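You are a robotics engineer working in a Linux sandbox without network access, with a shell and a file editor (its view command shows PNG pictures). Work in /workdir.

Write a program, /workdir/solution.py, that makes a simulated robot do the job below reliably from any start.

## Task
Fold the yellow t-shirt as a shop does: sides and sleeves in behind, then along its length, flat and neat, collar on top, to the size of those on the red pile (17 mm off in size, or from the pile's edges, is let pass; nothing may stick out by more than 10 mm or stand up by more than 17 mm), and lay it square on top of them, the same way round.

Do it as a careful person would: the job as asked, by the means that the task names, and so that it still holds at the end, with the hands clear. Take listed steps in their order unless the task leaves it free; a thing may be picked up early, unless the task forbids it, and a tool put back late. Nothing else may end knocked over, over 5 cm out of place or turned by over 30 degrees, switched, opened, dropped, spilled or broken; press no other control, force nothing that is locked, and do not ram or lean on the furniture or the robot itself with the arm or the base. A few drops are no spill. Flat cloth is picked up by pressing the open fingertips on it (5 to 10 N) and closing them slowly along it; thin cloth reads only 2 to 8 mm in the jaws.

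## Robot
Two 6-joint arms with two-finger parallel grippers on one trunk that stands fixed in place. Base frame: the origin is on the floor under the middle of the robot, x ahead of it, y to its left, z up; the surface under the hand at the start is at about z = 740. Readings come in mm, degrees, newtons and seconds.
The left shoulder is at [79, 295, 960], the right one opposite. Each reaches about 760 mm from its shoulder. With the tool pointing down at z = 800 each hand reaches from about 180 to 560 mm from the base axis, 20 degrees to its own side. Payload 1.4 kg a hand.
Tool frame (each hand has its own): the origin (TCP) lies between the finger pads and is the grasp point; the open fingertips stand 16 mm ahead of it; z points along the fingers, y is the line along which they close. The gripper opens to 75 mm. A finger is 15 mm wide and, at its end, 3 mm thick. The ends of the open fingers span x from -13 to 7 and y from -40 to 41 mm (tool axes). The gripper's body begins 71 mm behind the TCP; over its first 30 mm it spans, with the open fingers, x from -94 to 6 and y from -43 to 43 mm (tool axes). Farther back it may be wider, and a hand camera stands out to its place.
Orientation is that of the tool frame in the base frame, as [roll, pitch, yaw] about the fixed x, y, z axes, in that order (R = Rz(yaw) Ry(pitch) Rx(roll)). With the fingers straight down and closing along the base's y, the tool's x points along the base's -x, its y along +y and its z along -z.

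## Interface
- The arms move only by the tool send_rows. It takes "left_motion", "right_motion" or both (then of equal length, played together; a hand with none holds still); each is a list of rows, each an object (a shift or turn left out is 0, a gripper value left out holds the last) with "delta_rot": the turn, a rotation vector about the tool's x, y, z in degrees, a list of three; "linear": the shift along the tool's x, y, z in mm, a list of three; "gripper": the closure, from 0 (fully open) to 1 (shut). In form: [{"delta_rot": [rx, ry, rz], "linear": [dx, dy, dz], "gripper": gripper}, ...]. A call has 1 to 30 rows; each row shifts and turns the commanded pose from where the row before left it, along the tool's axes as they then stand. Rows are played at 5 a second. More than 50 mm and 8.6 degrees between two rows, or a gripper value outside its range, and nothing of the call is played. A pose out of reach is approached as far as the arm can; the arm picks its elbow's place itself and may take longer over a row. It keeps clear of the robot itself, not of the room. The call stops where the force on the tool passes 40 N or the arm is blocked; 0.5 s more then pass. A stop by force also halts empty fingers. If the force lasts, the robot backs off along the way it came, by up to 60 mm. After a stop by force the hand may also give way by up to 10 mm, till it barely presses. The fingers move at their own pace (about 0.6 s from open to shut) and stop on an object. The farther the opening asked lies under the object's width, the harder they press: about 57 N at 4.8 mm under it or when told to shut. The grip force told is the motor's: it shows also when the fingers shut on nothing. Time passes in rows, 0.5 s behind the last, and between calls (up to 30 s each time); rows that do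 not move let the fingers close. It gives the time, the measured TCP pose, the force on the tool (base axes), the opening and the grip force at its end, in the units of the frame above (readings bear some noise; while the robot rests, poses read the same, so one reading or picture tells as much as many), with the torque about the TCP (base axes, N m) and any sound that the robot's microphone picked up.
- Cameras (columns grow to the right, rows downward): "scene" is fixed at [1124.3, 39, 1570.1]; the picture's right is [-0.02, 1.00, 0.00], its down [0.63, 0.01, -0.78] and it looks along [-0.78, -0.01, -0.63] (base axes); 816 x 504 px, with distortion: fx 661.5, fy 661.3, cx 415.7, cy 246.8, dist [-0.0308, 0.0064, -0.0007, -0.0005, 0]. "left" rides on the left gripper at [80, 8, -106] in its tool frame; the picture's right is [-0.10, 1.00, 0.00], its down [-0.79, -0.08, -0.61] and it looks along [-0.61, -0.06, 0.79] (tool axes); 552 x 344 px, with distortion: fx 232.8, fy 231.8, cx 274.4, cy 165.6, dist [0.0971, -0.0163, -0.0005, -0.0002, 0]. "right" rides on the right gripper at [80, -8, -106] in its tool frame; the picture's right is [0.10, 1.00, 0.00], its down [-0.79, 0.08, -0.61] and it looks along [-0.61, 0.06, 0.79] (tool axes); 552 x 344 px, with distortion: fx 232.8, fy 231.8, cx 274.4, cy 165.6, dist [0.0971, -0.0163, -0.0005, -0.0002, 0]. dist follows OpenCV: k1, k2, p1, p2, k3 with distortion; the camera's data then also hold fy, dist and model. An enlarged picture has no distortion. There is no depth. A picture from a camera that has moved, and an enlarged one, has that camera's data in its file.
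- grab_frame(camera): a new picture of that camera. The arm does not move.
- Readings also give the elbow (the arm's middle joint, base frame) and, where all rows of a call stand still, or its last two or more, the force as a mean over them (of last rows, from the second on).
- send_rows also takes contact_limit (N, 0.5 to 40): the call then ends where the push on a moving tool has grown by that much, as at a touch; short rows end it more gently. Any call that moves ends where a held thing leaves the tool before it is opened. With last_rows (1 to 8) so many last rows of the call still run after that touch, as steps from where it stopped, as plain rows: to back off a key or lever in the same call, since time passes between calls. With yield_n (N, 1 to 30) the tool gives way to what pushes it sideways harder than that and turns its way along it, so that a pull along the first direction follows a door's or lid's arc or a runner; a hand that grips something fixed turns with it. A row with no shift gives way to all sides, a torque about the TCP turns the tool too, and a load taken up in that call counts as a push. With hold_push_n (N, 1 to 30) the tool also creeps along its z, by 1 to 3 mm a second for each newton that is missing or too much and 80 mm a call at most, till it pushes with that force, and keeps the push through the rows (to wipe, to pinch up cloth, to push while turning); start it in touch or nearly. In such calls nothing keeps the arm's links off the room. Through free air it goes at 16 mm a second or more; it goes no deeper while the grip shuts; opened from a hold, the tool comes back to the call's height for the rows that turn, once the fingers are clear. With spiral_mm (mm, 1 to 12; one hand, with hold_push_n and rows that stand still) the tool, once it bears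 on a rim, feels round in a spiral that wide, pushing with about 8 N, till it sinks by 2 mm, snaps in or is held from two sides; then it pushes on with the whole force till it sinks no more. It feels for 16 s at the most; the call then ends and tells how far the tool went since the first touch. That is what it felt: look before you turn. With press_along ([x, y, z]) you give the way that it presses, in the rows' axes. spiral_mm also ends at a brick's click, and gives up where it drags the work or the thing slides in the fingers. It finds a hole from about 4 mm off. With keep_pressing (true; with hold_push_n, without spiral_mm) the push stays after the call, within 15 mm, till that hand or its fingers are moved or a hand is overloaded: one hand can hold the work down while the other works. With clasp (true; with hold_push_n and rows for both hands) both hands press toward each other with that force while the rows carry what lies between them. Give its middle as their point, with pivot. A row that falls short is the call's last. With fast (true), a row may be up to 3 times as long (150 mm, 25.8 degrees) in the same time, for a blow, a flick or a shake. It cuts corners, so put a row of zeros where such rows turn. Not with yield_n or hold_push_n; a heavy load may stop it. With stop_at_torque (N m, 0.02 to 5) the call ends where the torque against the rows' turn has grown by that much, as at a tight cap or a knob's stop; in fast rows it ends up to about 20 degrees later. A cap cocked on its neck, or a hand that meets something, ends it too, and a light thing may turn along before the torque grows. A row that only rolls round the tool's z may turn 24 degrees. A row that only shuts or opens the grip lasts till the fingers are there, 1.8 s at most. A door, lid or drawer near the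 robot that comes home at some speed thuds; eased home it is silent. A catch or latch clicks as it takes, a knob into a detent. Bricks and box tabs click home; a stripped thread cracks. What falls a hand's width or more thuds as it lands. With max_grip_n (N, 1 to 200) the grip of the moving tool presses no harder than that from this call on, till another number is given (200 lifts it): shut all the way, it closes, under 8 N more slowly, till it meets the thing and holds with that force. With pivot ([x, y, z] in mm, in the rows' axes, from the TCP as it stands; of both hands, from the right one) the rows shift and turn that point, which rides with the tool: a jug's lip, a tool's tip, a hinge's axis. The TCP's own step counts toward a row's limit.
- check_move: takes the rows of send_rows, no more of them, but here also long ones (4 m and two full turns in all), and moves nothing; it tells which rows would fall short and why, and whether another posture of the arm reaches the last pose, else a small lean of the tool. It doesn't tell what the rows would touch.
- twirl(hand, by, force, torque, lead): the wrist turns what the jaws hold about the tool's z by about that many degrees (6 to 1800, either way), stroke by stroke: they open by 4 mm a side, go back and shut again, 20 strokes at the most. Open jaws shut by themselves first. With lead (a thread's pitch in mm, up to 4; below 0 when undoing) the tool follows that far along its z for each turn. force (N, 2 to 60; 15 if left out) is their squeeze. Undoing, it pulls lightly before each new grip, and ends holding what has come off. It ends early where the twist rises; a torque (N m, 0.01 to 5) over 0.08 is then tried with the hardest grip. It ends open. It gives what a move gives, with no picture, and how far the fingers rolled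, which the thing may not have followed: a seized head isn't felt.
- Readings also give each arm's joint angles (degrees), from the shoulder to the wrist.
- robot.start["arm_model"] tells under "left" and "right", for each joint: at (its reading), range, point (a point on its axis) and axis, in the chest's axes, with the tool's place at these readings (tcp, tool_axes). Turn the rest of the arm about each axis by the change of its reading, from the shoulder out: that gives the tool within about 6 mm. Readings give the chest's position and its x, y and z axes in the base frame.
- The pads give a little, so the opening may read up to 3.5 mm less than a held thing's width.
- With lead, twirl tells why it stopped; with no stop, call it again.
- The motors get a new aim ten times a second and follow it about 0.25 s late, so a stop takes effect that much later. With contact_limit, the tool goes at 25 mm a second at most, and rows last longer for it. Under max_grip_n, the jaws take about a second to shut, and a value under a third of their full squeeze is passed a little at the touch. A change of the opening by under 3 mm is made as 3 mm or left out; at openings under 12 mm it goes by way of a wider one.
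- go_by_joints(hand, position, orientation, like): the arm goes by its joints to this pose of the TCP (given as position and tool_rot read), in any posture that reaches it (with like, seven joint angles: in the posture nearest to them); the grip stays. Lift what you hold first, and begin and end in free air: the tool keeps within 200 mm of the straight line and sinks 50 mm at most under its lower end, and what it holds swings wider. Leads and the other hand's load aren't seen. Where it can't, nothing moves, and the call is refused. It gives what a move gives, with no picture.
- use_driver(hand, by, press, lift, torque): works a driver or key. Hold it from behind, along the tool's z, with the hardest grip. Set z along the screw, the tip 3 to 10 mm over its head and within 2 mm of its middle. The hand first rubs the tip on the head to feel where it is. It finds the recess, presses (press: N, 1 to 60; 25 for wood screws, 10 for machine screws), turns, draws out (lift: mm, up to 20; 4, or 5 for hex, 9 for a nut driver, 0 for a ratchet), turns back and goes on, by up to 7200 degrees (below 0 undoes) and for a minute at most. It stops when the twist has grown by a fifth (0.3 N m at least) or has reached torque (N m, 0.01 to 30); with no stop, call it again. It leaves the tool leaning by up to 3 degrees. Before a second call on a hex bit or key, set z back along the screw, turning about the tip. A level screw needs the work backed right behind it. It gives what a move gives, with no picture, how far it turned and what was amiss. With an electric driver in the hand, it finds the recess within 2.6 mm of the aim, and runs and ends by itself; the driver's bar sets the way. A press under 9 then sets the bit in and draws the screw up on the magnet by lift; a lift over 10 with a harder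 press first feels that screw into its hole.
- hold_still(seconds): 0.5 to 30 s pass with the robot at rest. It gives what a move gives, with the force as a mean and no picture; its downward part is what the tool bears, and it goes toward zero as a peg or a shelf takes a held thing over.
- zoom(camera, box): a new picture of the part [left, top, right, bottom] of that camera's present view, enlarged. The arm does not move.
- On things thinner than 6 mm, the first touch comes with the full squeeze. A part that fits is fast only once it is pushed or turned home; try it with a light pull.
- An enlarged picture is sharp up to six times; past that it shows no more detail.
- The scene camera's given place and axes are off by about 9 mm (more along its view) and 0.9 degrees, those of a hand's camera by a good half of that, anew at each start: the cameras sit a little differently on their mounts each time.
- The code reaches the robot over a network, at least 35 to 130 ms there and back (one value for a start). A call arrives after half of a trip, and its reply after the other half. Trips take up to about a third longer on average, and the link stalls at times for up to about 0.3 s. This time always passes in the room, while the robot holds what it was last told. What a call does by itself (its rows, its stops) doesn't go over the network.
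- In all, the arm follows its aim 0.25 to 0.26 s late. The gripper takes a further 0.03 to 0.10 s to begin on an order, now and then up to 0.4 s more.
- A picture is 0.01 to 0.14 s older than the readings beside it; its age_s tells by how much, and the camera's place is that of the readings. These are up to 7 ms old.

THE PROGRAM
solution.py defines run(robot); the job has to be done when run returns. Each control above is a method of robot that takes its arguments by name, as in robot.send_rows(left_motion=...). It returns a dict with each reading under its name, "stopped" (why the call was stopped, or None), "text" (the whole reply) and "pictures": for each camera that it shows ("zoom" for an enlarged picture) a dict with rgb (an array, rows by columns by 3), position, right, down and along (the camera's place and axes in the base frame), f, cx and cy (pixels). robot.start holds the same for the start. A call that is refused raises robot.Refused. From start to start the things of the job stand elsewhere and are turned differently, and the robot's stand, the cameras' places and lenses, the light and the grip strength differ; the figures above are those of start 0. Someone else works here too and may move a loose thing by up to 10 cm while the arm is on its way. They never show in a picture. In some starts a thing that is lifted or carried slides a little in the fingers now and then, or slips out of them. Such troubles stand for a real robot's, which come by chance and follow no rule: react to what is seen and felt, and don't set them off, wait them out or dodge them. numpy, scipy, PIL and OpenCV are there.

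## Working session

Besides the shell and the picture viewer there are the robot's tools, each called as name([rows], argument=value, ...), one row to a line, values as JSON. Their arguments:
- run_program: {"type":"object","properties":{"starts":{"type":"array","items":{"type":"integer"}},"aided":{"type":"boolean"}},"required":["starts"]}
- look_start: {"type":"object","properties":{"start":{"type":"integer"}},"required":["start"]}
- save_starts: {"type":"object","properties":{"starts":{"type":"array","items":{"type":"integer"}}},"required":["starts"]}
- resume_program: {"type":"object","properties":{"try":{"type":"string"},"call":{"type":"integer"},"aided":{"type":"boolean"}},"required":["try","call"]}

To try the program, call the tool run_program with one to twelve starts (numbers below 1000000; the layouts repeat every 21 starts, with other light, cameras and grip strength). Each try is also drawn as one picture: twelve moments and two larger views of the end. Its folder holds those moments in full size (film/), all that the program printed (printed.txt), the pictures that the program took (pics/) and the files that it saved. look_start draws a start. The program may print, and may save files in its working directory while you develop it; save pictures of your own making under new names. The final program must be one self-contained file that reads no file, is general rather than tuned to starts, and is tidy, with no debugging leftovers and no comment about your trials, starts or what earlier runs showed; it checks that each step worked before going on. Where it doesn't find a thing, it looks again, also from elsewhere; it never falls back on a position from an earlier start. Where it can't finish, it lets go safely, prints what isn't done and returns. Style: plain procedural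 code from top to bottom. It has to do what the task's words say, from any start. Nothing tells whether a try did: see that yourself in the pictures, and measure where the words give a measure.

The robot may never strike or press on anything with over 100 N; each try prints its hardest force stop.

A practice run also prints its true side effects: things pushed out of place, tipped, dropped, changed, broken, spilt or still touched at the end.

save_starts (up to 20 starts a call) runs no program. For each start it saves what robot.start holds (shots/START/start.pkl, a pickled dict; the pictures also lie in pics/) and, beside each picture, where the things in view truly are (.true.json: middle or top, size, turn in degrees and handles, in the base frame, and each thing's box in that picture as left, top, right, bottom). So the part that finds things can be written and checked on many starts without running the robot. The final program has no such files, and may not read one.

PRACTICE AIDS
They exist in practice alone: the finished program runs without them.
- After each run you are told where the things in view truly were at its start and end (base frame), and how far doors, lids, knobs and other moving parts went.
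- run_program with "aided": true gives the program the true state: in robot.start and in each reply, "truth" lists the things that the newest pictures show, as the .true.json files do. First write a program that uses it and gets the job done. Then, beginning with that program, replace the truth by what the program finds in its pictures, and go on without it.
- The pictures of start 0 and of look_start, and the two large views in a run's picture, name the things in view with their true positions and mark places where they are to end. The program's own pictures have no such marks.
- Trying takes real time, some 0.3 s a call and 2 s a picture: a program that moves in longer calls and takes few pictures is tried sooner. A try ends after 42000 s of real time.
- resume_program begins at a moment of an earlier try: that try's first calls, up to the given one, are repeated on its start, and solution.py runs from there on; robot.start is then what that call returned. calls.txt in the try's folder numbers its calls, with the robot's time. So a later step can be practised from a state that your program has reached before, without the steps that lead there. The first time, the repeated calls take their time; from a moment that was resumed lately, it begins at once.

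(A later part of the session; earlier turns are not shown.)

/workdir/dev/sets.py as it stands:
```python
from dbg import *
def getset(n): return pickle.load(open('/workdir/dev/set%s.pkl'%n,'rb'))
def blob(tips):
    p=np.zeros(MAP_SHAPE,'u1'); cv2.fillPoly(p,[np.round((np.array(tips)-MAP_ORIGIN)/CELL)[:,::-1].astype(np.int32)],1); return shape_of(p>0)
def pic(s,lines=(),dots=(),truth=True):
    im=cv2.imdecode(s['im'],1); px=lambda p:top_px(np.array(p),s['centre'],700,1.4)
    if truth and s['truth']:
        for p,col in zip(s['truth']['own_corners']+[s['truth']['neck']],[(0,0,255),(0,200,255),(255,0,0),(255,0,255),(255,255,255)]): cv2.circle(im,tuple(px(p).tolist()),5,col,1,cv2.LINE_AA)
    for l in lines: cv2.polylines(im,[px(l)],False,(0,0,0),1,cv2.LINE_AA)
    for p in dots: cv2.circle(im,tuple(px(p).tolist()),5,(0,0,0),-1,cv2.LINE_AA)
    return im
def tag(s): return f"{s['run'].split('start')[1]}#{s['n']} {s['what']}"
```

```bash
cd /workdir/dev; cat parts/p3_hands.py
```

```text
# ---------------------------------------------------------------- where the hands can work

UNFIT = 100.0                                            # the strain of a posture that can't be taken
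EASY = 9.0                                               # the most strain for a move that has to be exact


def off_box(points, low, high):
    """Distance from points to a box, below 0 inside."""
    outside = np.maximum(low - points, points - high)
    return length(np.maximum(outside, 0)) + np.minimum(outside.max(-1), 0)


def off_pile(bot, points):
    return off_box(from_table(bot.pile.pose, points), -bot.pile.size / 2, bot.pile.size / 2)


def off_platform(points):
    return off_box(points, PLATFORM[0, :2], PLATFORM[1, :2])


def lying_room(bot, points):
    """How far points lie inside the part of the table that is free and can be seen."""
    return np.minimum(np.minimum(table_room(bot, points) + 10, off_pile(bot, points) - 10), off_platform(points) + 20)


def pinching_room(bot, hand, points, jaws=None):
    """How far points lie inside the part of the table where a hand can pinch, with its jaws near a bearing if one is given."""
    way = points - bot.arms[hand].root[:2]
    reach = 662 if jaws is None else 545 + 1.3 * np.minimum(np.abs(wrap(bearing(way) - jaws, 180)) + 25, 90)
    return np.min([reach - length(way), off_platform(points) - 40, table_room(bot, points) - 20, off_pile(bot, points) - 35], 0)


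def laying_room(bot, hand, points):
    """How far points lie inside the part of the table where a hand can put cloth down."""
    radius = length(points - bot.arms[hand].root[:2])
    return np.min([720 - radius, off_platform(points) - 40, off_pile(bot, points) - 35], 0)


def lifting_room(bot, hand, tips):
    return np.minimum(765 - length(tips - bot.arms[hand].root), length(tips[..., :2] - bot.arms[hand].root[:2]) - 190)


def pair_room(bot, places):
    """Roughly the room between the arms with their hands at these places, by hand; below 0 where they meet or cross."""
    rooms = []
    for hand in HANDS:
        root = bot.arms[hand].root[:2]
        way, other = places[hand] - root, places[OTHER[hand]] - root
        along = np.clip((other * way).sum(-1) / length(way) ** 2, 0, 1)[..., None]
        behind = SIDE[hand] * wrap(bearing(other) - bearing(way)) > 0
        rooms.append(np.where(behind, -1, 1) * length(other - along * way))
    return np.where(np.maximum(*rooms) > 0, np.abs(rooms).min(0), -50) - 115


def ease(*rooms):
    """One figure for several margins, each given for a few points: the less, the easier."""
    return sum((np.exp(-np.maximum(room, 0) / 25) + np.maximum(-room, 0) / 4).sum(tuple(range(1, room.ndim))) for room in rooms)


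def pinching_cost(bot, hands, poses, grips, jaws):
    """How hard it is for two hands to pinch at once; the grips and the bearing of the jaws are given in the frame of each pose."""
    places = dict(zip(hands, np.moveaxis(placed(poses, grips), 1, 0)))
    return ease(pair_room(bot, places),
                *(pinching_room(bot, hand, places[hand], None if jaws is None else poses[:, 2] + jaws) for hand in hands))


def all_poses(bot):
    """Places on the table near the arms, each with every bearing."""
    poses = np.mgrid[0:860:20, -840:841:20, 0:360:7.5].reshape(3, -1).T
    return poses[(table_room(bot, poses[:, :2]) > 0) & (np.max([laying_room(bot, hand, poses[:, :2]) for hand in HANDS], 0) > -20)]


def best_few(poses, cost, count):
    """Indices of the cheapest poses that differ clearly from each other."""
    chosen = []
    for i in np.argsort(cost)[:600]:
        if all(length(poses[i, :2] - poses[j, :2]) + 3 * abs(wrap(poses[i, 2] - poses[j, 2])) > 45 for j in chosen):
            chosen.append(i)
    return chosen[:count]


# ---------------------------------------------------------------- postures for a move

PINCH_LEANS = np.array([-35.0, -25, -15, 0, 10, 20, 28, 35, 40, 44])
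# Ways to hold a hand that carries cloth: its lean away from the shoulder, its lean sideways and its roll.
STANCES = np.array(list(itertools.product(range(-30, 121, 15), range(-60, 61, 20), range(-120, 121, 15))), float)


def crowding(gap):
    return 3 * np.exp(-np.maximum(gap, 0) / 15) + (gap < 7) * (UNFIT - gap / 3)


def strain(bot, hand, q, others=None):
    """How ill postures suit an arm, by the room left to its joints and around its links."""
    arm = bot.arms[hand]
    balls = arm_balls(arm, q)
    gap = room_around(balls, np.where(off_pile(bot, balls[..., :2]) < BALL_RADII, bot.pile.top, bot.table_z))
    if others is not None:
        gap = np.minimum(gap, room_between(balls, others) - 16)
    room = joint_room(arm, q)
    return 3 * np.exp(-np.maximum(room, 0) / 7) + (room < 2) * (UNFIT - room) + crowding(gap)


def touching_postures(bot, hand, places, jaws, leans):
    """Postures with both fingertips on a level at these places, the jaws along these bearings."""
    tips = places + 7 * np.abs(np.sin(np.radians(leans)))[..., None] * [0, 0, 1]
    q = joints_for(bot.arms[hand], tips, pointing_down(jaws + 90, leans))
    return q, 0.5 * (leans / 40) ** 2 + 0.3 * (q[..., 5] / 90) ** 2


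def stance_tools(arm, tips, stances):
    lean, sideways, roll = np.moveaxis(stances, -1, 0)
    return turn(2, bearing(tips - arm.root)) @ (turn(1, 180 - lean) @ turn(0, sideways) @ turn(2, roll))


def turn_about_vertical(tools, first):
    m = tools @ first.T
    return np.degrees(np.arctan2(m[..., 1, 0] - m[..., 0, 1], m[..., 0, 0] + m[..., 1, 1]))


def plan_hand(bot, hand, tips, jaws, turns, slack, others):
    """Postures that pinch at the first of these places of the tip and go through the rest, and how far they miss what is wanted.

    The jaws should close along the bearing `jaws`, and then turn by `turns`. The two figures in `slack` tell
    by how many degrees each may be missed. Near the table the fingers should point down.
    """
    arm = bot.arms[hand]
    heights = tips[:, 2] - tips[[0, -1], 2].max()
    slacks = slack[1] * (1 + np.maximum(heights, 0) / 150)
    miss, leans = (x.ravel() for x in np.meshgrid(np.arange(0, 360, 10.0), PINCH_LEANS))
    q, cost = touching_postures(bot, hand, tips[0], jaws + miss, leans)
    rolls = q[:, 5:] + SIDE[hand] * (turns - wrap(bearing(tips - arm.root) - bearing(tips[0] - arm.root)))
    misses = (wrap(miss, 180) / slack[0]) ** 2
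    best = np.argmin(cost + misses + strain(bot, hand, q, None if others is None else others[0])
                     + (np.maximum(np.abs(rolls) - 100, 0) / slacks).max(1) ** 2)
    start, first = q[best], tip_pose(arm, q[best])[1]

    tips, others = tips[1:], None if others is None else others[1:]
    tools = stance_tools(arm, tips[:, None], STANCES)
    q = joints_for(arm, tips[:, None], tools)
    costs = (strain(bot, hand, q, None if others is None else others[:, None])
             + tools[..., 2, 2] * (0.4 + 2.5 * np.exp(-np.maximum(heights[1:, None], 0) / 60))
             + (wrap(turn_about_vertical(tools, first) - turns[1:, None]) / slacks[1:, None]) ** 2)
    kept = np.argsort(costs, 1)[:, :200]
    total, last, links = np.zeros(1), start[None], []
    for postures, cost, keep in zip(q, costs, kept):
        steps = total + (((postures[keep, None] - last) / 30) ** 2).sum(-1)
        links.append(steps.argmin(1))
        total, last = steps.min(1) + cost[keep], postures[keep]
    chosen = [total.argmin()]
    for link in links[:0:-1]:
        chosen.insert(0, link[chosen[0]])
    stances = STANCES[kept[np.arange(len(tips)), chosen]]
    rough, smooth = (joints_for(arm, tips, stance_tools(arm, tips, s))
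                     for s in (stances, ndimage.gaussian_filter1d(stances, 0.8, axis=0, mode="nearest")))
    path = np.vstack([start, np.where(strain(bot, hand, smooth, others)[:, None] < UNFIT - 3, smooth, rough)])
    twisted = wrap(turn_about_vertical(tip_pose(arm, path[-1])[1], first) - turns[-1])
    return path, misses[best] + 0.5 * (twisted / slack[1]) ** 2


def plan_move(bot, tracks, jaws, turns, slack, comb=(0, 0, 0)):
    """A move for one or two hands: each pinches at the start of its track, carries along it, opens and combs on.

    `tracks` and `jaws` are given by hand; see plan_hand for the rest.
    """
    tracks = {hand: np.vstack([track, track[-1] + np.outer([0.5, 1], comb)]) for hand, track in tracks.items()}
    count = len(next(iter(tracks.values())))
    turns = np.r_[turns, [turns[-1]] * 2]
    balls = {hand: None if hand in tracks else arm_balls(bot.arms[hand], np.tile(PARKED, (count, 1))) for hand in HANDS}
    paths, misses = {}, {}
    for hand in list(tracks) * len(tracks):
        paths[hand], misses[hand] = plan_hand(bot, hand, tracks[hand], jaws[hand], turns, slack, balls[OTHER[hand]])
        balls[hand] = arm_balls(bot.arms[hand], paths[hand])
    total = sum(misses[hand] + strain(bot, hand, paths[hand], balls[OTHER[hand]]).max() for hand in paths)
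    return SimpleNamespace(paths=paths, strain=total, opening=36.0, speeds=220.0, follows=np.zeros((2, 2)))


def easiest(moves):
    return min(moves, key=lambda move: move.strain)


def shifted(bot, hand, q, shift):
    tip, tool = tip_pose(bot.arms[hand], q)
    return joints_for(bot.arms[hand], tip + shift, tool)


def backed_off(bot, postures, heights):
    """For each hand's posture the postures that raise it by these heights, drawn back along its fingers as far as the arms need."""
    options, costs, balls = {}, {}, {}
    share = np.linspace(0, 1, 5)[:, None, None]
    for hand in HANDS:
        options[hand], costs[hand] = PARKED[None, None], np.zeros(1)
        if hand in postures:
            fingers = tip_pose(bot.arms[hand], postures[hand])[1][:, 2]
            ways = (1 - share) * [0, 0, 1] + share * fingers / min(fingers[2], -0.6)
            options[hand] = shifted(bot, hand, postures[hand], np.array(heights, float)[:, None] * ways)
            costs[hand] = strain(bot, hand, options[hand]).mean(1) + share.ravel()
        balls[hand] = arm_balls(bot.arms[hand], options[hand])
    total = costs["left"][:, None] + costs["right"] + crowding(room_between(balls["left"][:, None], balls["right"]) - 16).mean(-1)
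    best = dict(zip(HANDS, np.unravel_index(total.argmin(), total.shape)))
    return {hand: list(options[hand][best[hand]]) for hand in postures}


# ---------------------------------------------------------------- pinching and carrying

PINCH_FORCE = 7.0


def holding(bot, hand):
    return 0.8 < bot.reply[hand + "_gripper_width"] < 25


def come_down(bot, paths, heights, opening):
    """Bring the hands above the starts of their paths; a hand with none goes out of the way.

    Gives the postures at these heights through which they go on down, or None if they didn't get there.
    """
    ways = backed_off(bot, {hand: path[0] for hand, path in paths.items()}, (120, *heights))
    for _ in range(2):
        arrived = travel(bot, {hand: ways[hand][0] if hand in ways else PARKED for hand in HANDS}, opening)
        regain_aim(bot)
        if arrived:
            return {hand: way[1:] for hand, way in ways.items()}


def pinch(bot, move):
    """Press the open fingertips on the cloth and close them slowly. Tells whether all hands hold cloth."""
    ways = come_down(bot, move.paths, (30, 4), move.opening)
    if not ways:
        return False
    for hand, path in move.paths.items():
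        ways[hand] += [pushing(bot.arms[hand], path[0], [0, 0, -force]) for force in PINCH_FORCE + 0.15 * np.arange(-3, 4)]
    return (play(bot, ways, [None] * 4 + [*between(move.opening, 13, 3), 0], np.r_[260, [130] * 8])
            and all(holding(bot, hand) for hand in ways))


def let_go(bot, combs):
    """Open the fingers, comb on through the postures given for each hand, and lift the hands off the cloth."""
    regain_aim(bot)
    paths = {hand: [shifted(bot, hand, joints_aimed(bot, hand), [0, 0, z]) for z in (0.5, 0)] + list(comb) for hand, comb in combs.items()}
    lifts = backed_off(bot, {hand: path[-1] for hand, path in paths.items()}, (25, 75, 140))
    slow = max(len(path) for path in paths.values()) + 1
    play(bot, {hand: paths[hand] + lifts[hand] for hand in paths}, [32], np.r_[[140] * slow, 300, 450])


def carry_out(bot, move):
    """Pinch, carry and let go. Tells whether the cloth stayed in the fingers all the way.

    Where a hand has pinched a little off its mark, its track ends off by the matrix `move.follows` times as much.
    """
    dev_move(bot, move)  #DEV
    if not pinch(bot, move):
        dev_note(bot, "missed", move)  #DEV
        let_go(bot, {hand: [] for hand in move.paths})
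        return False
    dev_note(bot, "got", move)  #DEV
    paths = {}
    for hand, path in move.paths.items():
        off = (tip_now(bot, hand) - tip_pose(bot.arms[hand], path[0])[0])[:2]
        paths[hand] = shifted(bot, hand, path[1:], at_height(between(off, move.follows @ off, len(path) - 1), 0))
    done = (play(bot, {hand: path[:-2] for hand, path in paths.items()}, speed=move.speeds)
            and all(holding(bot, hand) for hand in paths))
    dev_note(bot, "laid" if done else "lost", move)  #DEV
    if not done and any(holding(bot, hand) for hand in paths):
        regain_aim(bot)
        reached = sum(length(tip_pose(bot.arms[hand], path[:-3])[0] - tip_now(bot, hand)) for hand, path in paths.items()).argmin()
        play(bot, {hand: path[reached + 1:-2] for hand, path in paths.items()})
    let_go(bot, {hand: path[-2:] if done else [] for hand, path in paths.items()})
    return done


# ---------------------------------------------------------------- sliding the shirt to where the arms can work

SLIDE_FORCE = 3.0


def sliding_postures(bot, hand, track, angles):
    """A few ways, each with its strain, to keep the open fingertips on cloth that moves along a track and turns by these angles."""
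    leans = np.arange(-35, 51, 2.5)
    jaws = np.arange(0, 360, 15.0)[:, None, None] + angles[:, None]
    q, cost = touching_postures(bot, hand, at_height(track[:, None], bot.table_z + 4), jaws, leans)
    cost = cost + strain(bot, hand, q)
    pick = np.round(ndimage.gaussian_filter1d(cost.argmin(2).astype(float), 0.8, axis=1, mode="nearest")).astype(int)
    q, cost = np.take_along_axis(q, pick[..., None, None], 2)[:, :, 0], np.take_along_axis(cost, pick[..., None], 2)[..., 0]
    cost = cost.max(1) + UNFIT * (np.abs(np.diff(q, axis=1)).max((1, 2)) > 60)
    return [(cost[i], q[i]) for i in np.argsort(cost)[:6]]


def places_to_press(bot, shirt, poses):
    """Choices of hands and of points in the shirt's frame by which it can be drawn through these poses, each with a cost."""
    cloth = from_table(poses[0], shirt.points[::150])
    if np.ptp(cloth, axis=0).max() < 300:
        middle = to_table(poses[-1], cloth.mean(0))
        return [((hand,), from_table(poses[-1], [middle + offset * unit(bot.arms[hand].root[:2] - middle)]), offset / 20)
                for offset in (0, 40) for hand in HANDS]
    points = np.mgrid[-450:450:25, -250:251:25].reshape(2, -1).T.astype(float)
    points = points[map_value(shirt.distance, to_table(poses[0], points)) < -48]
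    left, right = (x.ravel() for x in np.indices((len(points),) * 2))
    tracks = np.moveaxis(placed(poses, points), 1, 0)
    ways = unit(from_table(poses[0], to_table(poses[1], cloth)) - cloth)
    pushed = np.maximum(((cloth - points[:, None]) * ways).sum(-1), 0) + 0.4 * length(cloth - points[:, None])
    cost = (np.minimum(pushed[left], pushed[right]) ** 2).mean(1) / 70 ** 2 + (220 / (length(points[left] - points[right]) + 1)) ** 4
    cost += 3 * (ease(pinching_room(bot, "left", tracks) - 25)[left] + ease(pinching_room(bot, "right", tracks) - 25)[right]
                 + ease(pair_room(bot, {"left": tracks[left], "right": tracks[right]}) - 15)) / len(poses)
    return [(HANDS, points[[left[i], right[i]]], (cost[i] - cost.min()) / 2) for i in np.argsort(cost)[:40:10]]


def plan_slide(bot, shirt, pose, goal, swing):
    """The move that presses on the shirt and slides it to a goal, while its middle goes straight and it turns by `swing`."""
    middle = from_table(pose, shirt.points.mean(0))
    first, last = moved(pose, *middle), np.r_[to_table(goal, middle), pose[2] + swing]
    poses = moved(np.linspace(first, last, int(max(length(last[:2] - first[:2]) / 35, abs(swing) / 9, 2)) + 2), *-middle)
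    rooms = lying_room(bot, placed(poses, from_table(pose, shirt.outline[::8]))).min(1)
    best = SimpleNamespace(strain=np.inf)
    if rooms.min() < min(rooms[0], rooms[-1], 0) - 8:
        return best
    for hands, points, extra in places_to_press(bot, shirt, poses):
        tracks = np.moveaxis(placed(poses, points), 1, 0)
        for choice in itertools.product(*(sliding_postures(bot, hand, track, poses[:, 2]) for hand, track in zip(hands, tracks))):
            paths = {hand: q for hand, (_, q) in zip(hands, choice)}
            gap = room_between(*(arm_balls(bot.arms[hand], paths.get(hand, PARKED)) for hand in HANDS)).min()
            total = extra + sum(cost for cost, _ in choice) + crowding(gap - 16)
            if total < best.strain:
                best = SimpleNamespace(strain=total, paths=paths, goal=poses[-1])
        if best.strain < 2.5:
            break
    return best


def slide(bot, move):
    dev_move(bot, move)  #DEV
    ways = come_down(bot, move.paths, (40, 12), FULL_OPENING)
    if not ways:
        return
    for hand, q in move.paths.items():
        ahead = unit(np.gradient(tip_pose(bot.arms[hand], q)[0] * [1, 1, 0], axis=0))
        ahead[0] = 0
        ways[hand] += list(pushing(bot.arms[hand], q, SLIDE_FORCE * (0.5 * ahead[:, None] - [0, 0, 1])))
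    play(bot, ways, speed=np.r_[260, 130, 130, [200] * (len(q) - 1)])
    dev_note(bot, "slid", move)  #DEV
    regain_aim(bot)
    play(bot, backed_off(bot, {hand: joints_now(bot, hand) for hand in ways}, (1, 30, 110)), speed=np.array([200, 200, 400]))


def make_way(bot, shirt, pose, cost_at, plan_at, present):
    """Slide the shirt toward a pose at which the next move is easy, and give the pose that it should then have.

    `cost_at` tells roughly how hard that move is at many poses, and `plan_at` plans it at one; `present` is its strain as things are.
    """
    middle = from_table(pose, shirt.points.mean(0))
    rim = cv2.approxPolyDP(cv2.convexHull(from_table(pose, shirt.outline).astype(np.float32)), 10, True)[:, 0]
    rim = np.vstack([rim, (rim + np.roll(rim, 1, 0)) / 2])
    middles = all_poses(bot)
    goals = moved(middles, *-middle)
    rooms = lying_room(bot, placed(goals, rim)).min(1)
    middles, goals, rooms = (x[rooms > -15] for x in (middles, goals, rooms))
    cost = (cost_at(goals) + ease(rooms) + length(middles[:, :2] - shirt.points.mean(0)) / 250
            + np.abs(wrap(goals[:, 2] - pose[2])) / 60
            + ease(np.max([715 - length(middles[:, :2] - bot.arms[hand].root[:2]) for hand in HANDS], 0)))
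    goals = goals[best_few(middles, cost, 6)]
    strains = np.array([plan_at(goal).strain for goal in goals])
    goals = goals[(strains < max(EASY - 2, strains.min() + 1)) & (strains < max(EASY - 2, present - 4))]
    for share, goal in itertools.product((1, 0.7, 0.45, 0.25), goals):
        swing = wrap(goal[2] - pose[2])
        for swing in [swing, swing - 360 * np.sign(swing)][:1 + (abs(swing) > 140)]:
            partway = np.r_[(1 - share) * to_table(pose, middle) + share * to_table(goal, middle), pose[2] + share * swing]
            move = plan_slide(bot, shirt, pose, moved(partway, *-middle), share * swing)
            if move.strain < 7:
                dev_say("make way", pose, "->", goal, "share", share)  #DEV
                slide(bot, move)
                return move.goal
    return None
```

```bash
cd /workdir/dev; cat parts/p4_spread.py; cat t_neck2.py; cat t_face2.py
```

```text
# ---------------------------------------------------------------- spreading the shirt

LONGEST_HANG = 520.0
SHOULDER = np.array([-44.0, 144])


def way_up(first, top, level, hang, count=6):
    """Places through which a hand lifts cloth till it hangs free above `top`, and the share of the way."""
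    share = np.linspace(0, 1, count + 1)
    heights = first[2] + 30 + (level + hang + 15 - first[2] - 30) * (1 - (1 - share) ** 1.3)
    return np.vstack([first, at_height(first[:2] + (top - first[:2]) * share[:, None] ** 1.3, heights)]), np.r_[0, share]


def way_down(lay, level, hang, run):
    """Places through which a hand lays hanging cloth out behind it; it draws the cloth at first and ends steeply."""
    share = np.array([0.87, 0.72, 0.56, 0.4, 0.26, 0.13, 0.05, 0])
    return at_height(lay[:2] - run * share[:, None] ** 1.35 * heading(lay[2]), level + 15 + hang * share)


def plan_draw_out(bot, grip, jaws):
    """The move that lifts the shirt at one grip and lays it out in a line, so that its lowest point trails."""
    lays = all_poses(bot)
    lying = [[-x, y] for x in (120, 300, 470) for y in (-90, 90)]
    lays = lays[lying_room(bot, placed(lays, lying)).min(1) > -60]
    tops = moved(lays, -LONGEST_HANG)[:, :2]
    common = ease(lying_room(bot, placed(lays, lying)), off_platform(tops) - 30) + length(tops - grip) / 1500
    for ends in ([[0, 0], [-410, 40]], [[0, 0], [-480, -40]]):
        common += np.min([pinching_cost(bot, hands, lays, ends, None) for hands in (HANDS, HANDS[::-1])], 0) / 2
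    options = []
    for hand in HANDS:
        cost = common + ease(laying_room(bot, hand, lays[:, :2]), pinching_room(bot, hand, grip[None]),
                             lifting_room(bot, hand, at_height(tops, bot.table_z + LONGEST_HANG + 15)))
        options += [(cost[i], hand, lays[i], tops[i]) for i in best_few(lays, cost, 3)]
    for _, hand, lay, top in sorted(options, key=lambda option: option[0]):
        track = np.vstack([way_up(at_height(grip, bot.table_z), top, bot.table_z, LONGEST_HANG)[0],
                           way_down(lay, bot.table_z, LONGEST_HANG, LONGEST_HANG)])
        move = plan_move(bot, {hand: track}, {hand: jaws}, np.zeros(len(track)), (50, 1000))
        if move.strain < UNFIT - 3:
            move.kind, move.lay, move.lying = "line", lay, to_table(lay, lying + [[20, 0], [-LONGEST_HANG, 0]])
            move.speeds = np.r_[150, [480] * 6, [400] * 5, [260] * 3]
            return move


def swing_to(hands, apart, lays, side):
    """How far the line between two hands turns, without their crossing, from the bearing `apart` to its place in each lay."""
    ahead = 90 * SIDE[hands[0]]
    return wrap(lays[..., 2] + 90 * side - ahead) - wrap(apart - ahead)


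def laying_cost(bot, hands, lays, side, cloth):
    """How hard it is for two hands to lay hanging cloth out, the first hand ending on this side (1 left) of each lay."""
    ends, tops = (dict(zip(hands, np.moveaxis(placed(lays, mirrored([x, side * cloth.span / 2])), 1, 0))) for x in (0, -cloth.run))
    cost = ease(pair_room(bot, ends), pair_room(bot, tops))
    for hand in hands:
        cost += ease(710 - length(ends[hand] - bot.arms[hand].root[:2]), off_platform(ends[hand]) - 40, off_platform(tops[hand]) - 15,
                     lifting_room(bot, hand, at_height(tops[hand], cloth.level + cloth.hang + 15)) + 10)
    return cost


def plan_lay(bot, hands, grips, jaws, lay, side, cloth, over=None):
    """The move that lifts cloth at two grips and lays it out; with `over`, it rises above that place before it travels."""
    apart = grips[0] - grips[1]
    swing = swing_to(hands, bearing(apart), lay, side)
    first, top = at_height(grips.mean(0), bot.table_z), moved(lay, -cloth.run)[:2]
    if over is None:
        up, share = way_up(first, top, cloth.level, cloth.hang)
    else:
        up, _ = way_up(first, over, cloth.level, cloth.hang, 4)
        across = between(up[-1], np.r_[top, up[-1, 2]], max(length(top - over) / 55, abs(swing) / 13, 2))
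        up, share = np.vstack([up, across]), np.r_[np.zeros(len(up)), between(0, 1, len(across))]
    middles = np.vstack([up, way_down(lay, cloth.level, cloth.hang, cloth.run)])
    share = np.r_[share, np.ones(len(middles) - len(share))]
    spans = length(apart) + (cloth.span - length(apart)) * share
    halves = at_height(heading(bearing(apart) + swing * share) * spans[:, None] / 2, 0)
    move = plan_move(bot, dict(zip(hands, (middles + halves, middles - halves))), dict(zip(hands, jaws)), swing * share,
                     cloth.slack, np.r_[cloth.comb * heading(lay[2]), 0])
    move.lay, move.speeds = lay, np.r_[150, [min(cloth.hang + 60, 380)] * (len(middles) - 5), [200] * 3]
    return move


def plan_spread(bot, kind, grips, jaws, cloth, lying, wanted):
    """The best move that lifts the shirt at two grips, stretches it and lays it out behind the hands; None if there is none.

    `lying` are points of the cloth in the frame of a lay in which the first grip ends on the left.
    `wanted(lays, side)` gives the further cost of each lay in which the first grip ends on that side.
    """
    options = []
    for side in (1, -1):
        lays = all_poses(bot)
        rooms = lying_room(bot, placed(lays, np.vstack([lying * [1, side], mirrored([-cloth.run, 120])])))
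        lays, rooms = lays[rooms.min(1) > -50], rooms[rooms.min(1) > -50]
        common = ease(rooms) + wanted(lays, side)
        for hands in (HANDS, HANDS[::-1]):
            cost = (common + laying_cost(bot, hands, lays, side, cloth) + pinching_cost(bot, hands, np.zeros((1, 3)), grips, None)
                    + 0.5 * (swing_to(hands, bearing(grips[0] - grips[1]), lays, side) / 120) ** 2)
            options += [(cost[i], hands, side, lays[i]) for i in best_few(lays, cost, 4)]
    best = None
    for cost, hands, side, lay in sorted(options, key=lambda option: option[0])[:8]:
        if best and best.cost < cost + 1.5:
            break
        move = plan_lay(bot, hands, grips, jaws, lay, side, cloth)
        move.kind, move.cost, move.lying = kind, cost + move.strain / 3, to_table(lay, lying * [1, side])
        if move.strain < UNFIT - 3 and (best is None or move.cost < best.cost):
            best = move
    return best


def regrip_cost(bot, poses, grips, jaws=None):
    return np.min([pinching_cost(bot, hands, poses, grips, jaws) for hands in (HANDS, HANDS[::-1])], 0)


def plan_by_ends(bot, shirt, ends):
    """Spread a shirt that lies in a line by its two ends; if the first is a cuff, the shoulders come to trail."""
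    grips, jaws = zip(*(grip_at_tip(shirt, end) for end in ends))
    cloth = SimpleNamespace(span=length(grips[0] - grips[1]) + 30, hang=320, run=335, level=bot.table_z, slack=(50, 70), comb=0)
    lying = np.vstack([mirrored(point) for point in ((10, 250), (-160, 200), (-310, 140))])

    def wanted(lays, side):
        return sum(regrip_cost(bot, lays, [[-175, way * 165], [-280, -way * 90]]) for way in (1, -1)) / 2

    return plan_spread(bot, "ends", np.array(grips), jaws, cloth, lying, wanted)


def plan_by_shoulders(bot, shirt, pose, face_up):
    """Lay the shirt out flat by its shoulders, if possible face down and where it is easily folded."""
    shoulder = dev_shoulder(SHOULDER)  #DEV
    grips = grips_near(shirt, pose, mirrored(shoulder + [10, 5]), 14)
    x = shoulder[0] - 14
    cloth = SimpleNamespace(span=length(grips[0] - grips[1]) + 10, hang=SHIRT_LENGTH + x, run=SHIRT_LENGTH + x + 45,
                            level=bot.table_z, slack=(35, 30), comb=25)

    def wanted(lays, side):
        if face_up == (side < 0):
            return folding_cost(bot, moved(lays, -x))
        return 8 + 8 * bot.laid_face_up + regrip_cost(bot, lays, mirrored([0, shoulder[1]]), 0)

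    return plan_spread(bot, "shoulders", to_table(pose, grips), [pose[2]] * 2, cloth, SHIRT_CORNERS[[2, 5, 8, 10, 13, 16]] - [x, 0], wanted)


def plan_by_hem(bot, shirt, pose):
    """Lay the shirt out by the corners of its hem, so that the shoulders come to trail."""
    grips = grips_near(shirt, pose, mirrored(HEM_CORNER), 13)
    cloth = SimpleNamespace(span=length(grips[0] - grips[1]) + 10, hang=415, run=450, level=bot.table_z, slack=(45, 45), comb=25)
    lying = np.vstack([mirrored(point) for point in ((15, 155), (-290, 220), (-415, 60))])
    return plan_spread(bot, "hem", to_table(pose, grips), [pose[2]] * 2, cloth, lying,
                       lambda lays, side: regrip_cost(bot, lays, mirrored([-360, SHOULDER[1]]), 0))


def lies_flat(shirt, pose, part):
    gaps, fits = rim_gaps(shirt, pose)
    dev_say("flat?", pose, "fit %.2f" % fits[part & BODY_RIM].mean(), "gap %.0f" % gaps[part & (BODY_RIM | YOKE_RIM)].max(), "cuffs", map_value(shirt.distance, to_table(pose, mirrored(CUFF))))  #DEV
    return fits[part & BODY_RIM].mean() > 0.55 and gaps[part & (BODY_RIM | YOKE_RIM)].max() < 25


def plan_sleeve(bot, shirt, pose, side):
    """The move that draws a drooping sleeve out to its place."""
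    x, y = from_table(pose, shirt.outline).T
    tip = shirt.outline[np.argmax(np.where((x > -290) & (x < -60), side * y - 0.3 * x, 0))]
    grip = grips_near(shirt, pose, from_table(pose, tip[None]), 11)
    move = plan_pull(bot, pose, grip, (CUFF * [1, side])[None], 14)
    move.kind, move.lying, move.opening = "sleeve", to_table(pose, SHIRT_CORNERS), 26
    return move if move.strain < 3 * EASY else None


def plan_opening(bot, shirt, last):
    """The move that opens a shirt further, by what its outline shows of it; `last` is the move before, if that worked."""
    move = None
    if len(shirt.points) * CELL ** 2 > 65000:
        top, _ = match_rim(shirt, TOP_RIM)
        hem, hem_share = match_rim(shirt, HEM_RIM)
        gaps, fits = rim_gaps(shirt, top)
        dev_say("top?", top, "top %.2f yoke %.2f gap %.0f cover %.2f hem %.2f" % (fits[TOP_RIM].mean(), fits[YOKE_RIM].mean(), np.abs(gaps[YOKE_RIM]).max(), covered(shirt, top, (-150, -120), (-45, 120)), hem_share), dev_neck(bot, top))  #DEV
        if fits[YOKE_RIM].mean() > 0.53 and np.abs(gaps[YOKE_RIM]).max() < 28 and covered(shirt, top, (-150, -120), (-45, 120)) > 0.75:
            move = plan_by_shoulders(bot, shirt, top, shows_front(bot, top))
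        if not move and hem_share > 0.72:
            move = plan_by_hem(bot, shirt, hem)
    drawn = last is not None and last.kind == "line"
    along = from_table(last.lay, shirt.outline)[:, 0] if drawn else 0
    if not move and drawn and np.ptp(along) > 435:
        move = plan_by_ends(bot, shirt, [tip_near(shirt, shirt.outline[i], 25) for i in (along.argmax(), along.argmin())])
    if not move:
        out_of_reach = np.maximum(25 - np.max([pinching_room(bot, hand, shirt.outline) for hand in HANDS], 0), 0)
        cost = cloth_around(shirt, 40) + out_of_reach / 100 + 0.001 * along
        if not drawn:
            cuff = to_table(match_rim(shirt, CUFF_RIM)[0], HALF_SHIRT[5:7])
            cost += 0.004 * length(shirt.outline[:, None] - cuff).min(1)
        move = plan_draw_out(bot, *grip_at_tip(shirt, shirt.outline[cost.argmin()]))
    if not move:
        raise GiveUp("the shirt is not spread out: no hand can lift it")
    return move


def spread(bot):
    """Work on the shirt till it lies flat and face down; gives it and its pose."""
    shirt, last, drawn_sleeves = find_shirt(bot, None, 8), None, set()
    bot.laid_face_up = 0
    for _ in range(20):
        pose, _ = match_rim(shirt, BODY_RIM)
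        if lies_flat(shirt, pose, True) and not shows_front(bot, pose):
            short = [side for side in (1, -1) if side not in drawn_sleeves and map_value(shirt.distance, to_table(pose, [CUFF * [1, side]]))[0] > 15]
            if not short:
                return shirt, pose
            drawn_sleeves.add(short[0])
            move = plan_sleeve(bot, shirt, pose, short[0])
            if not move:
                continue
        else:
            move, drawn_sleeves = plan_opening(bot, shirt, last), set()
        last = move if carry_out(bot, move) else None
        bot.laid_face_up += move.kind == "shoulders"
        shirt = find_shirt(bot, move.lying if last else np.vstack([move.lying, shirt.outline[::20]]))
    raise GiveUp("the shirt is not spread out")
from sets import *
S=getset('016')+[dict(s,what='A') for s in []]
def even_outline(shirt, step=4.0):
    ring = np.vstack([shirt.outline, shirt.outline[:1]])
    along = np.r_[0, np.cumsum(length(np.diff(ring, axis=0)))]
    return np.stack([np.interp(np.arange(0, along[-1] - step / 2, step), along, x) for x in ring.T], 1)
def find_neck(shirt):
    ring = even_outline(shirt)
    steps = np.arange(-28, 29)
    best=(np.inf,)
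    for half in range(10, 16):
        p = ring[(np.arange(len(ring))[:, None] + steps) % len(ring)]
        a, b = p[:, 28 - half], p[:, 28 + half]
        across = unit(b - a)
        x, y = (((p - (a + b)[:, None] / 2) * axis[:, None]).sum(-1) for axis in (across[:, ::-1] * [1, -1], across))
        w = length(b - a)[:, None] / 2
        bases = np.stack([(np.abs(steps) < half) * (1 - (y / w) ** 2), (steps < -half) * (-y - w), (steps > half) * (y - w)], -1)
        fit = -(bases * x[..., None]).sum(1) / ((bases ** 2).sum(1)+1e-9)
        fit = np.clip(fit, [9, 0.3, 0.3], [24, 1.0, 1.0])
        res = x + (bases * fit[:, None]).sum(-1)
        wt = np.where(np.abs(steps)<=half+2,1,0.35)
        err = np.sqrt(((res*wt) ** 2).mean(1))+np.abs(w[:,0]-50)/25
        i = err.argmin()
        if err[i] < best[0]: best = err[i], np.r_[(a[i] + b[i]) / 2, bearing(across[i]) - 90], fit[i], w[i,0]
    return best
if __name__=='__main__':
  out=[]
  for s in S:
    if s['what'].split()[0] in('side','slide','length','nudge','turn'): continue
    t=s['truth']; sh=blob(s['outline']); n=np.array(t['neck'][:2]); e,pose,fit,w=find_neck(sh)
    out.append((e,f"{tag(s):24s} A{len(sh.points)*4//1000:4d} nd{map_value(sh.distance,n[None])[0]:4.0f} err {e:.1f} {'+' if length(from_table(pose,n)-[-15,0])<25 else ' '} {fit} w{w:.0f} cov {covered(sh,pose,(-130,-90),(-45,90)):.2f}"))
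  for e,o in sorted(out):
    if e<2.6 or '+' in o: print(o)
from sets import *
C=pickle.load(open('collars.pkl','rb')); S=getset('016')
GRID=np.moveaxis(np.mgrid[25:-115:-1, -90:91], 0, -1)
def neckline_strength(picture,inside):
    level = np.log(cv2.GaussianBlur(picture, (0, 0), 0.8) + 4)
    seams = np.minimum(cv2.morphologyEx(level, cv2.MORPH_BLACKHAT, disk(4)), 0.15)*(inside>19)
    y = np.linspace(-30, 30, 31)
    depth, bend, middle = (x.reshape(-1, 1) for x in np.meshgrid(np.arange(45, 90.0), np.arange(0.008, 0.02, 0.002), np.arange(-15, 16, 3.0)))
    edges = [ndimage.map_coordinates(seams, [25 + depth - inner - bend * more * y ** 2, 90 + middle + y + 0 * depth], order=1) for inner, more in ((0, 1), (13, 1.25))]
    s=np.minimum(*(e.mean(1) for e in edges)) ; s2=sum(e.mean(1) for e in edges)/2
    i=s.argmax(); return s.max(),s2.max(),depth[i,0]
for c in sorted(C,key=lambda c:c['face']):
    s=[s for s in S if s['run']==c['run'] and s['n']<=c['n']][-1]; sh=blob(s['outline'])
    print(c['run'][9:],c['n'],c['face'],'%.3f %.3f %d'%neckline_strength(c['picture'].astype('f4'),-map_value(sh.distance,to_table(c['pose'],GRID))),end=' | ')
```

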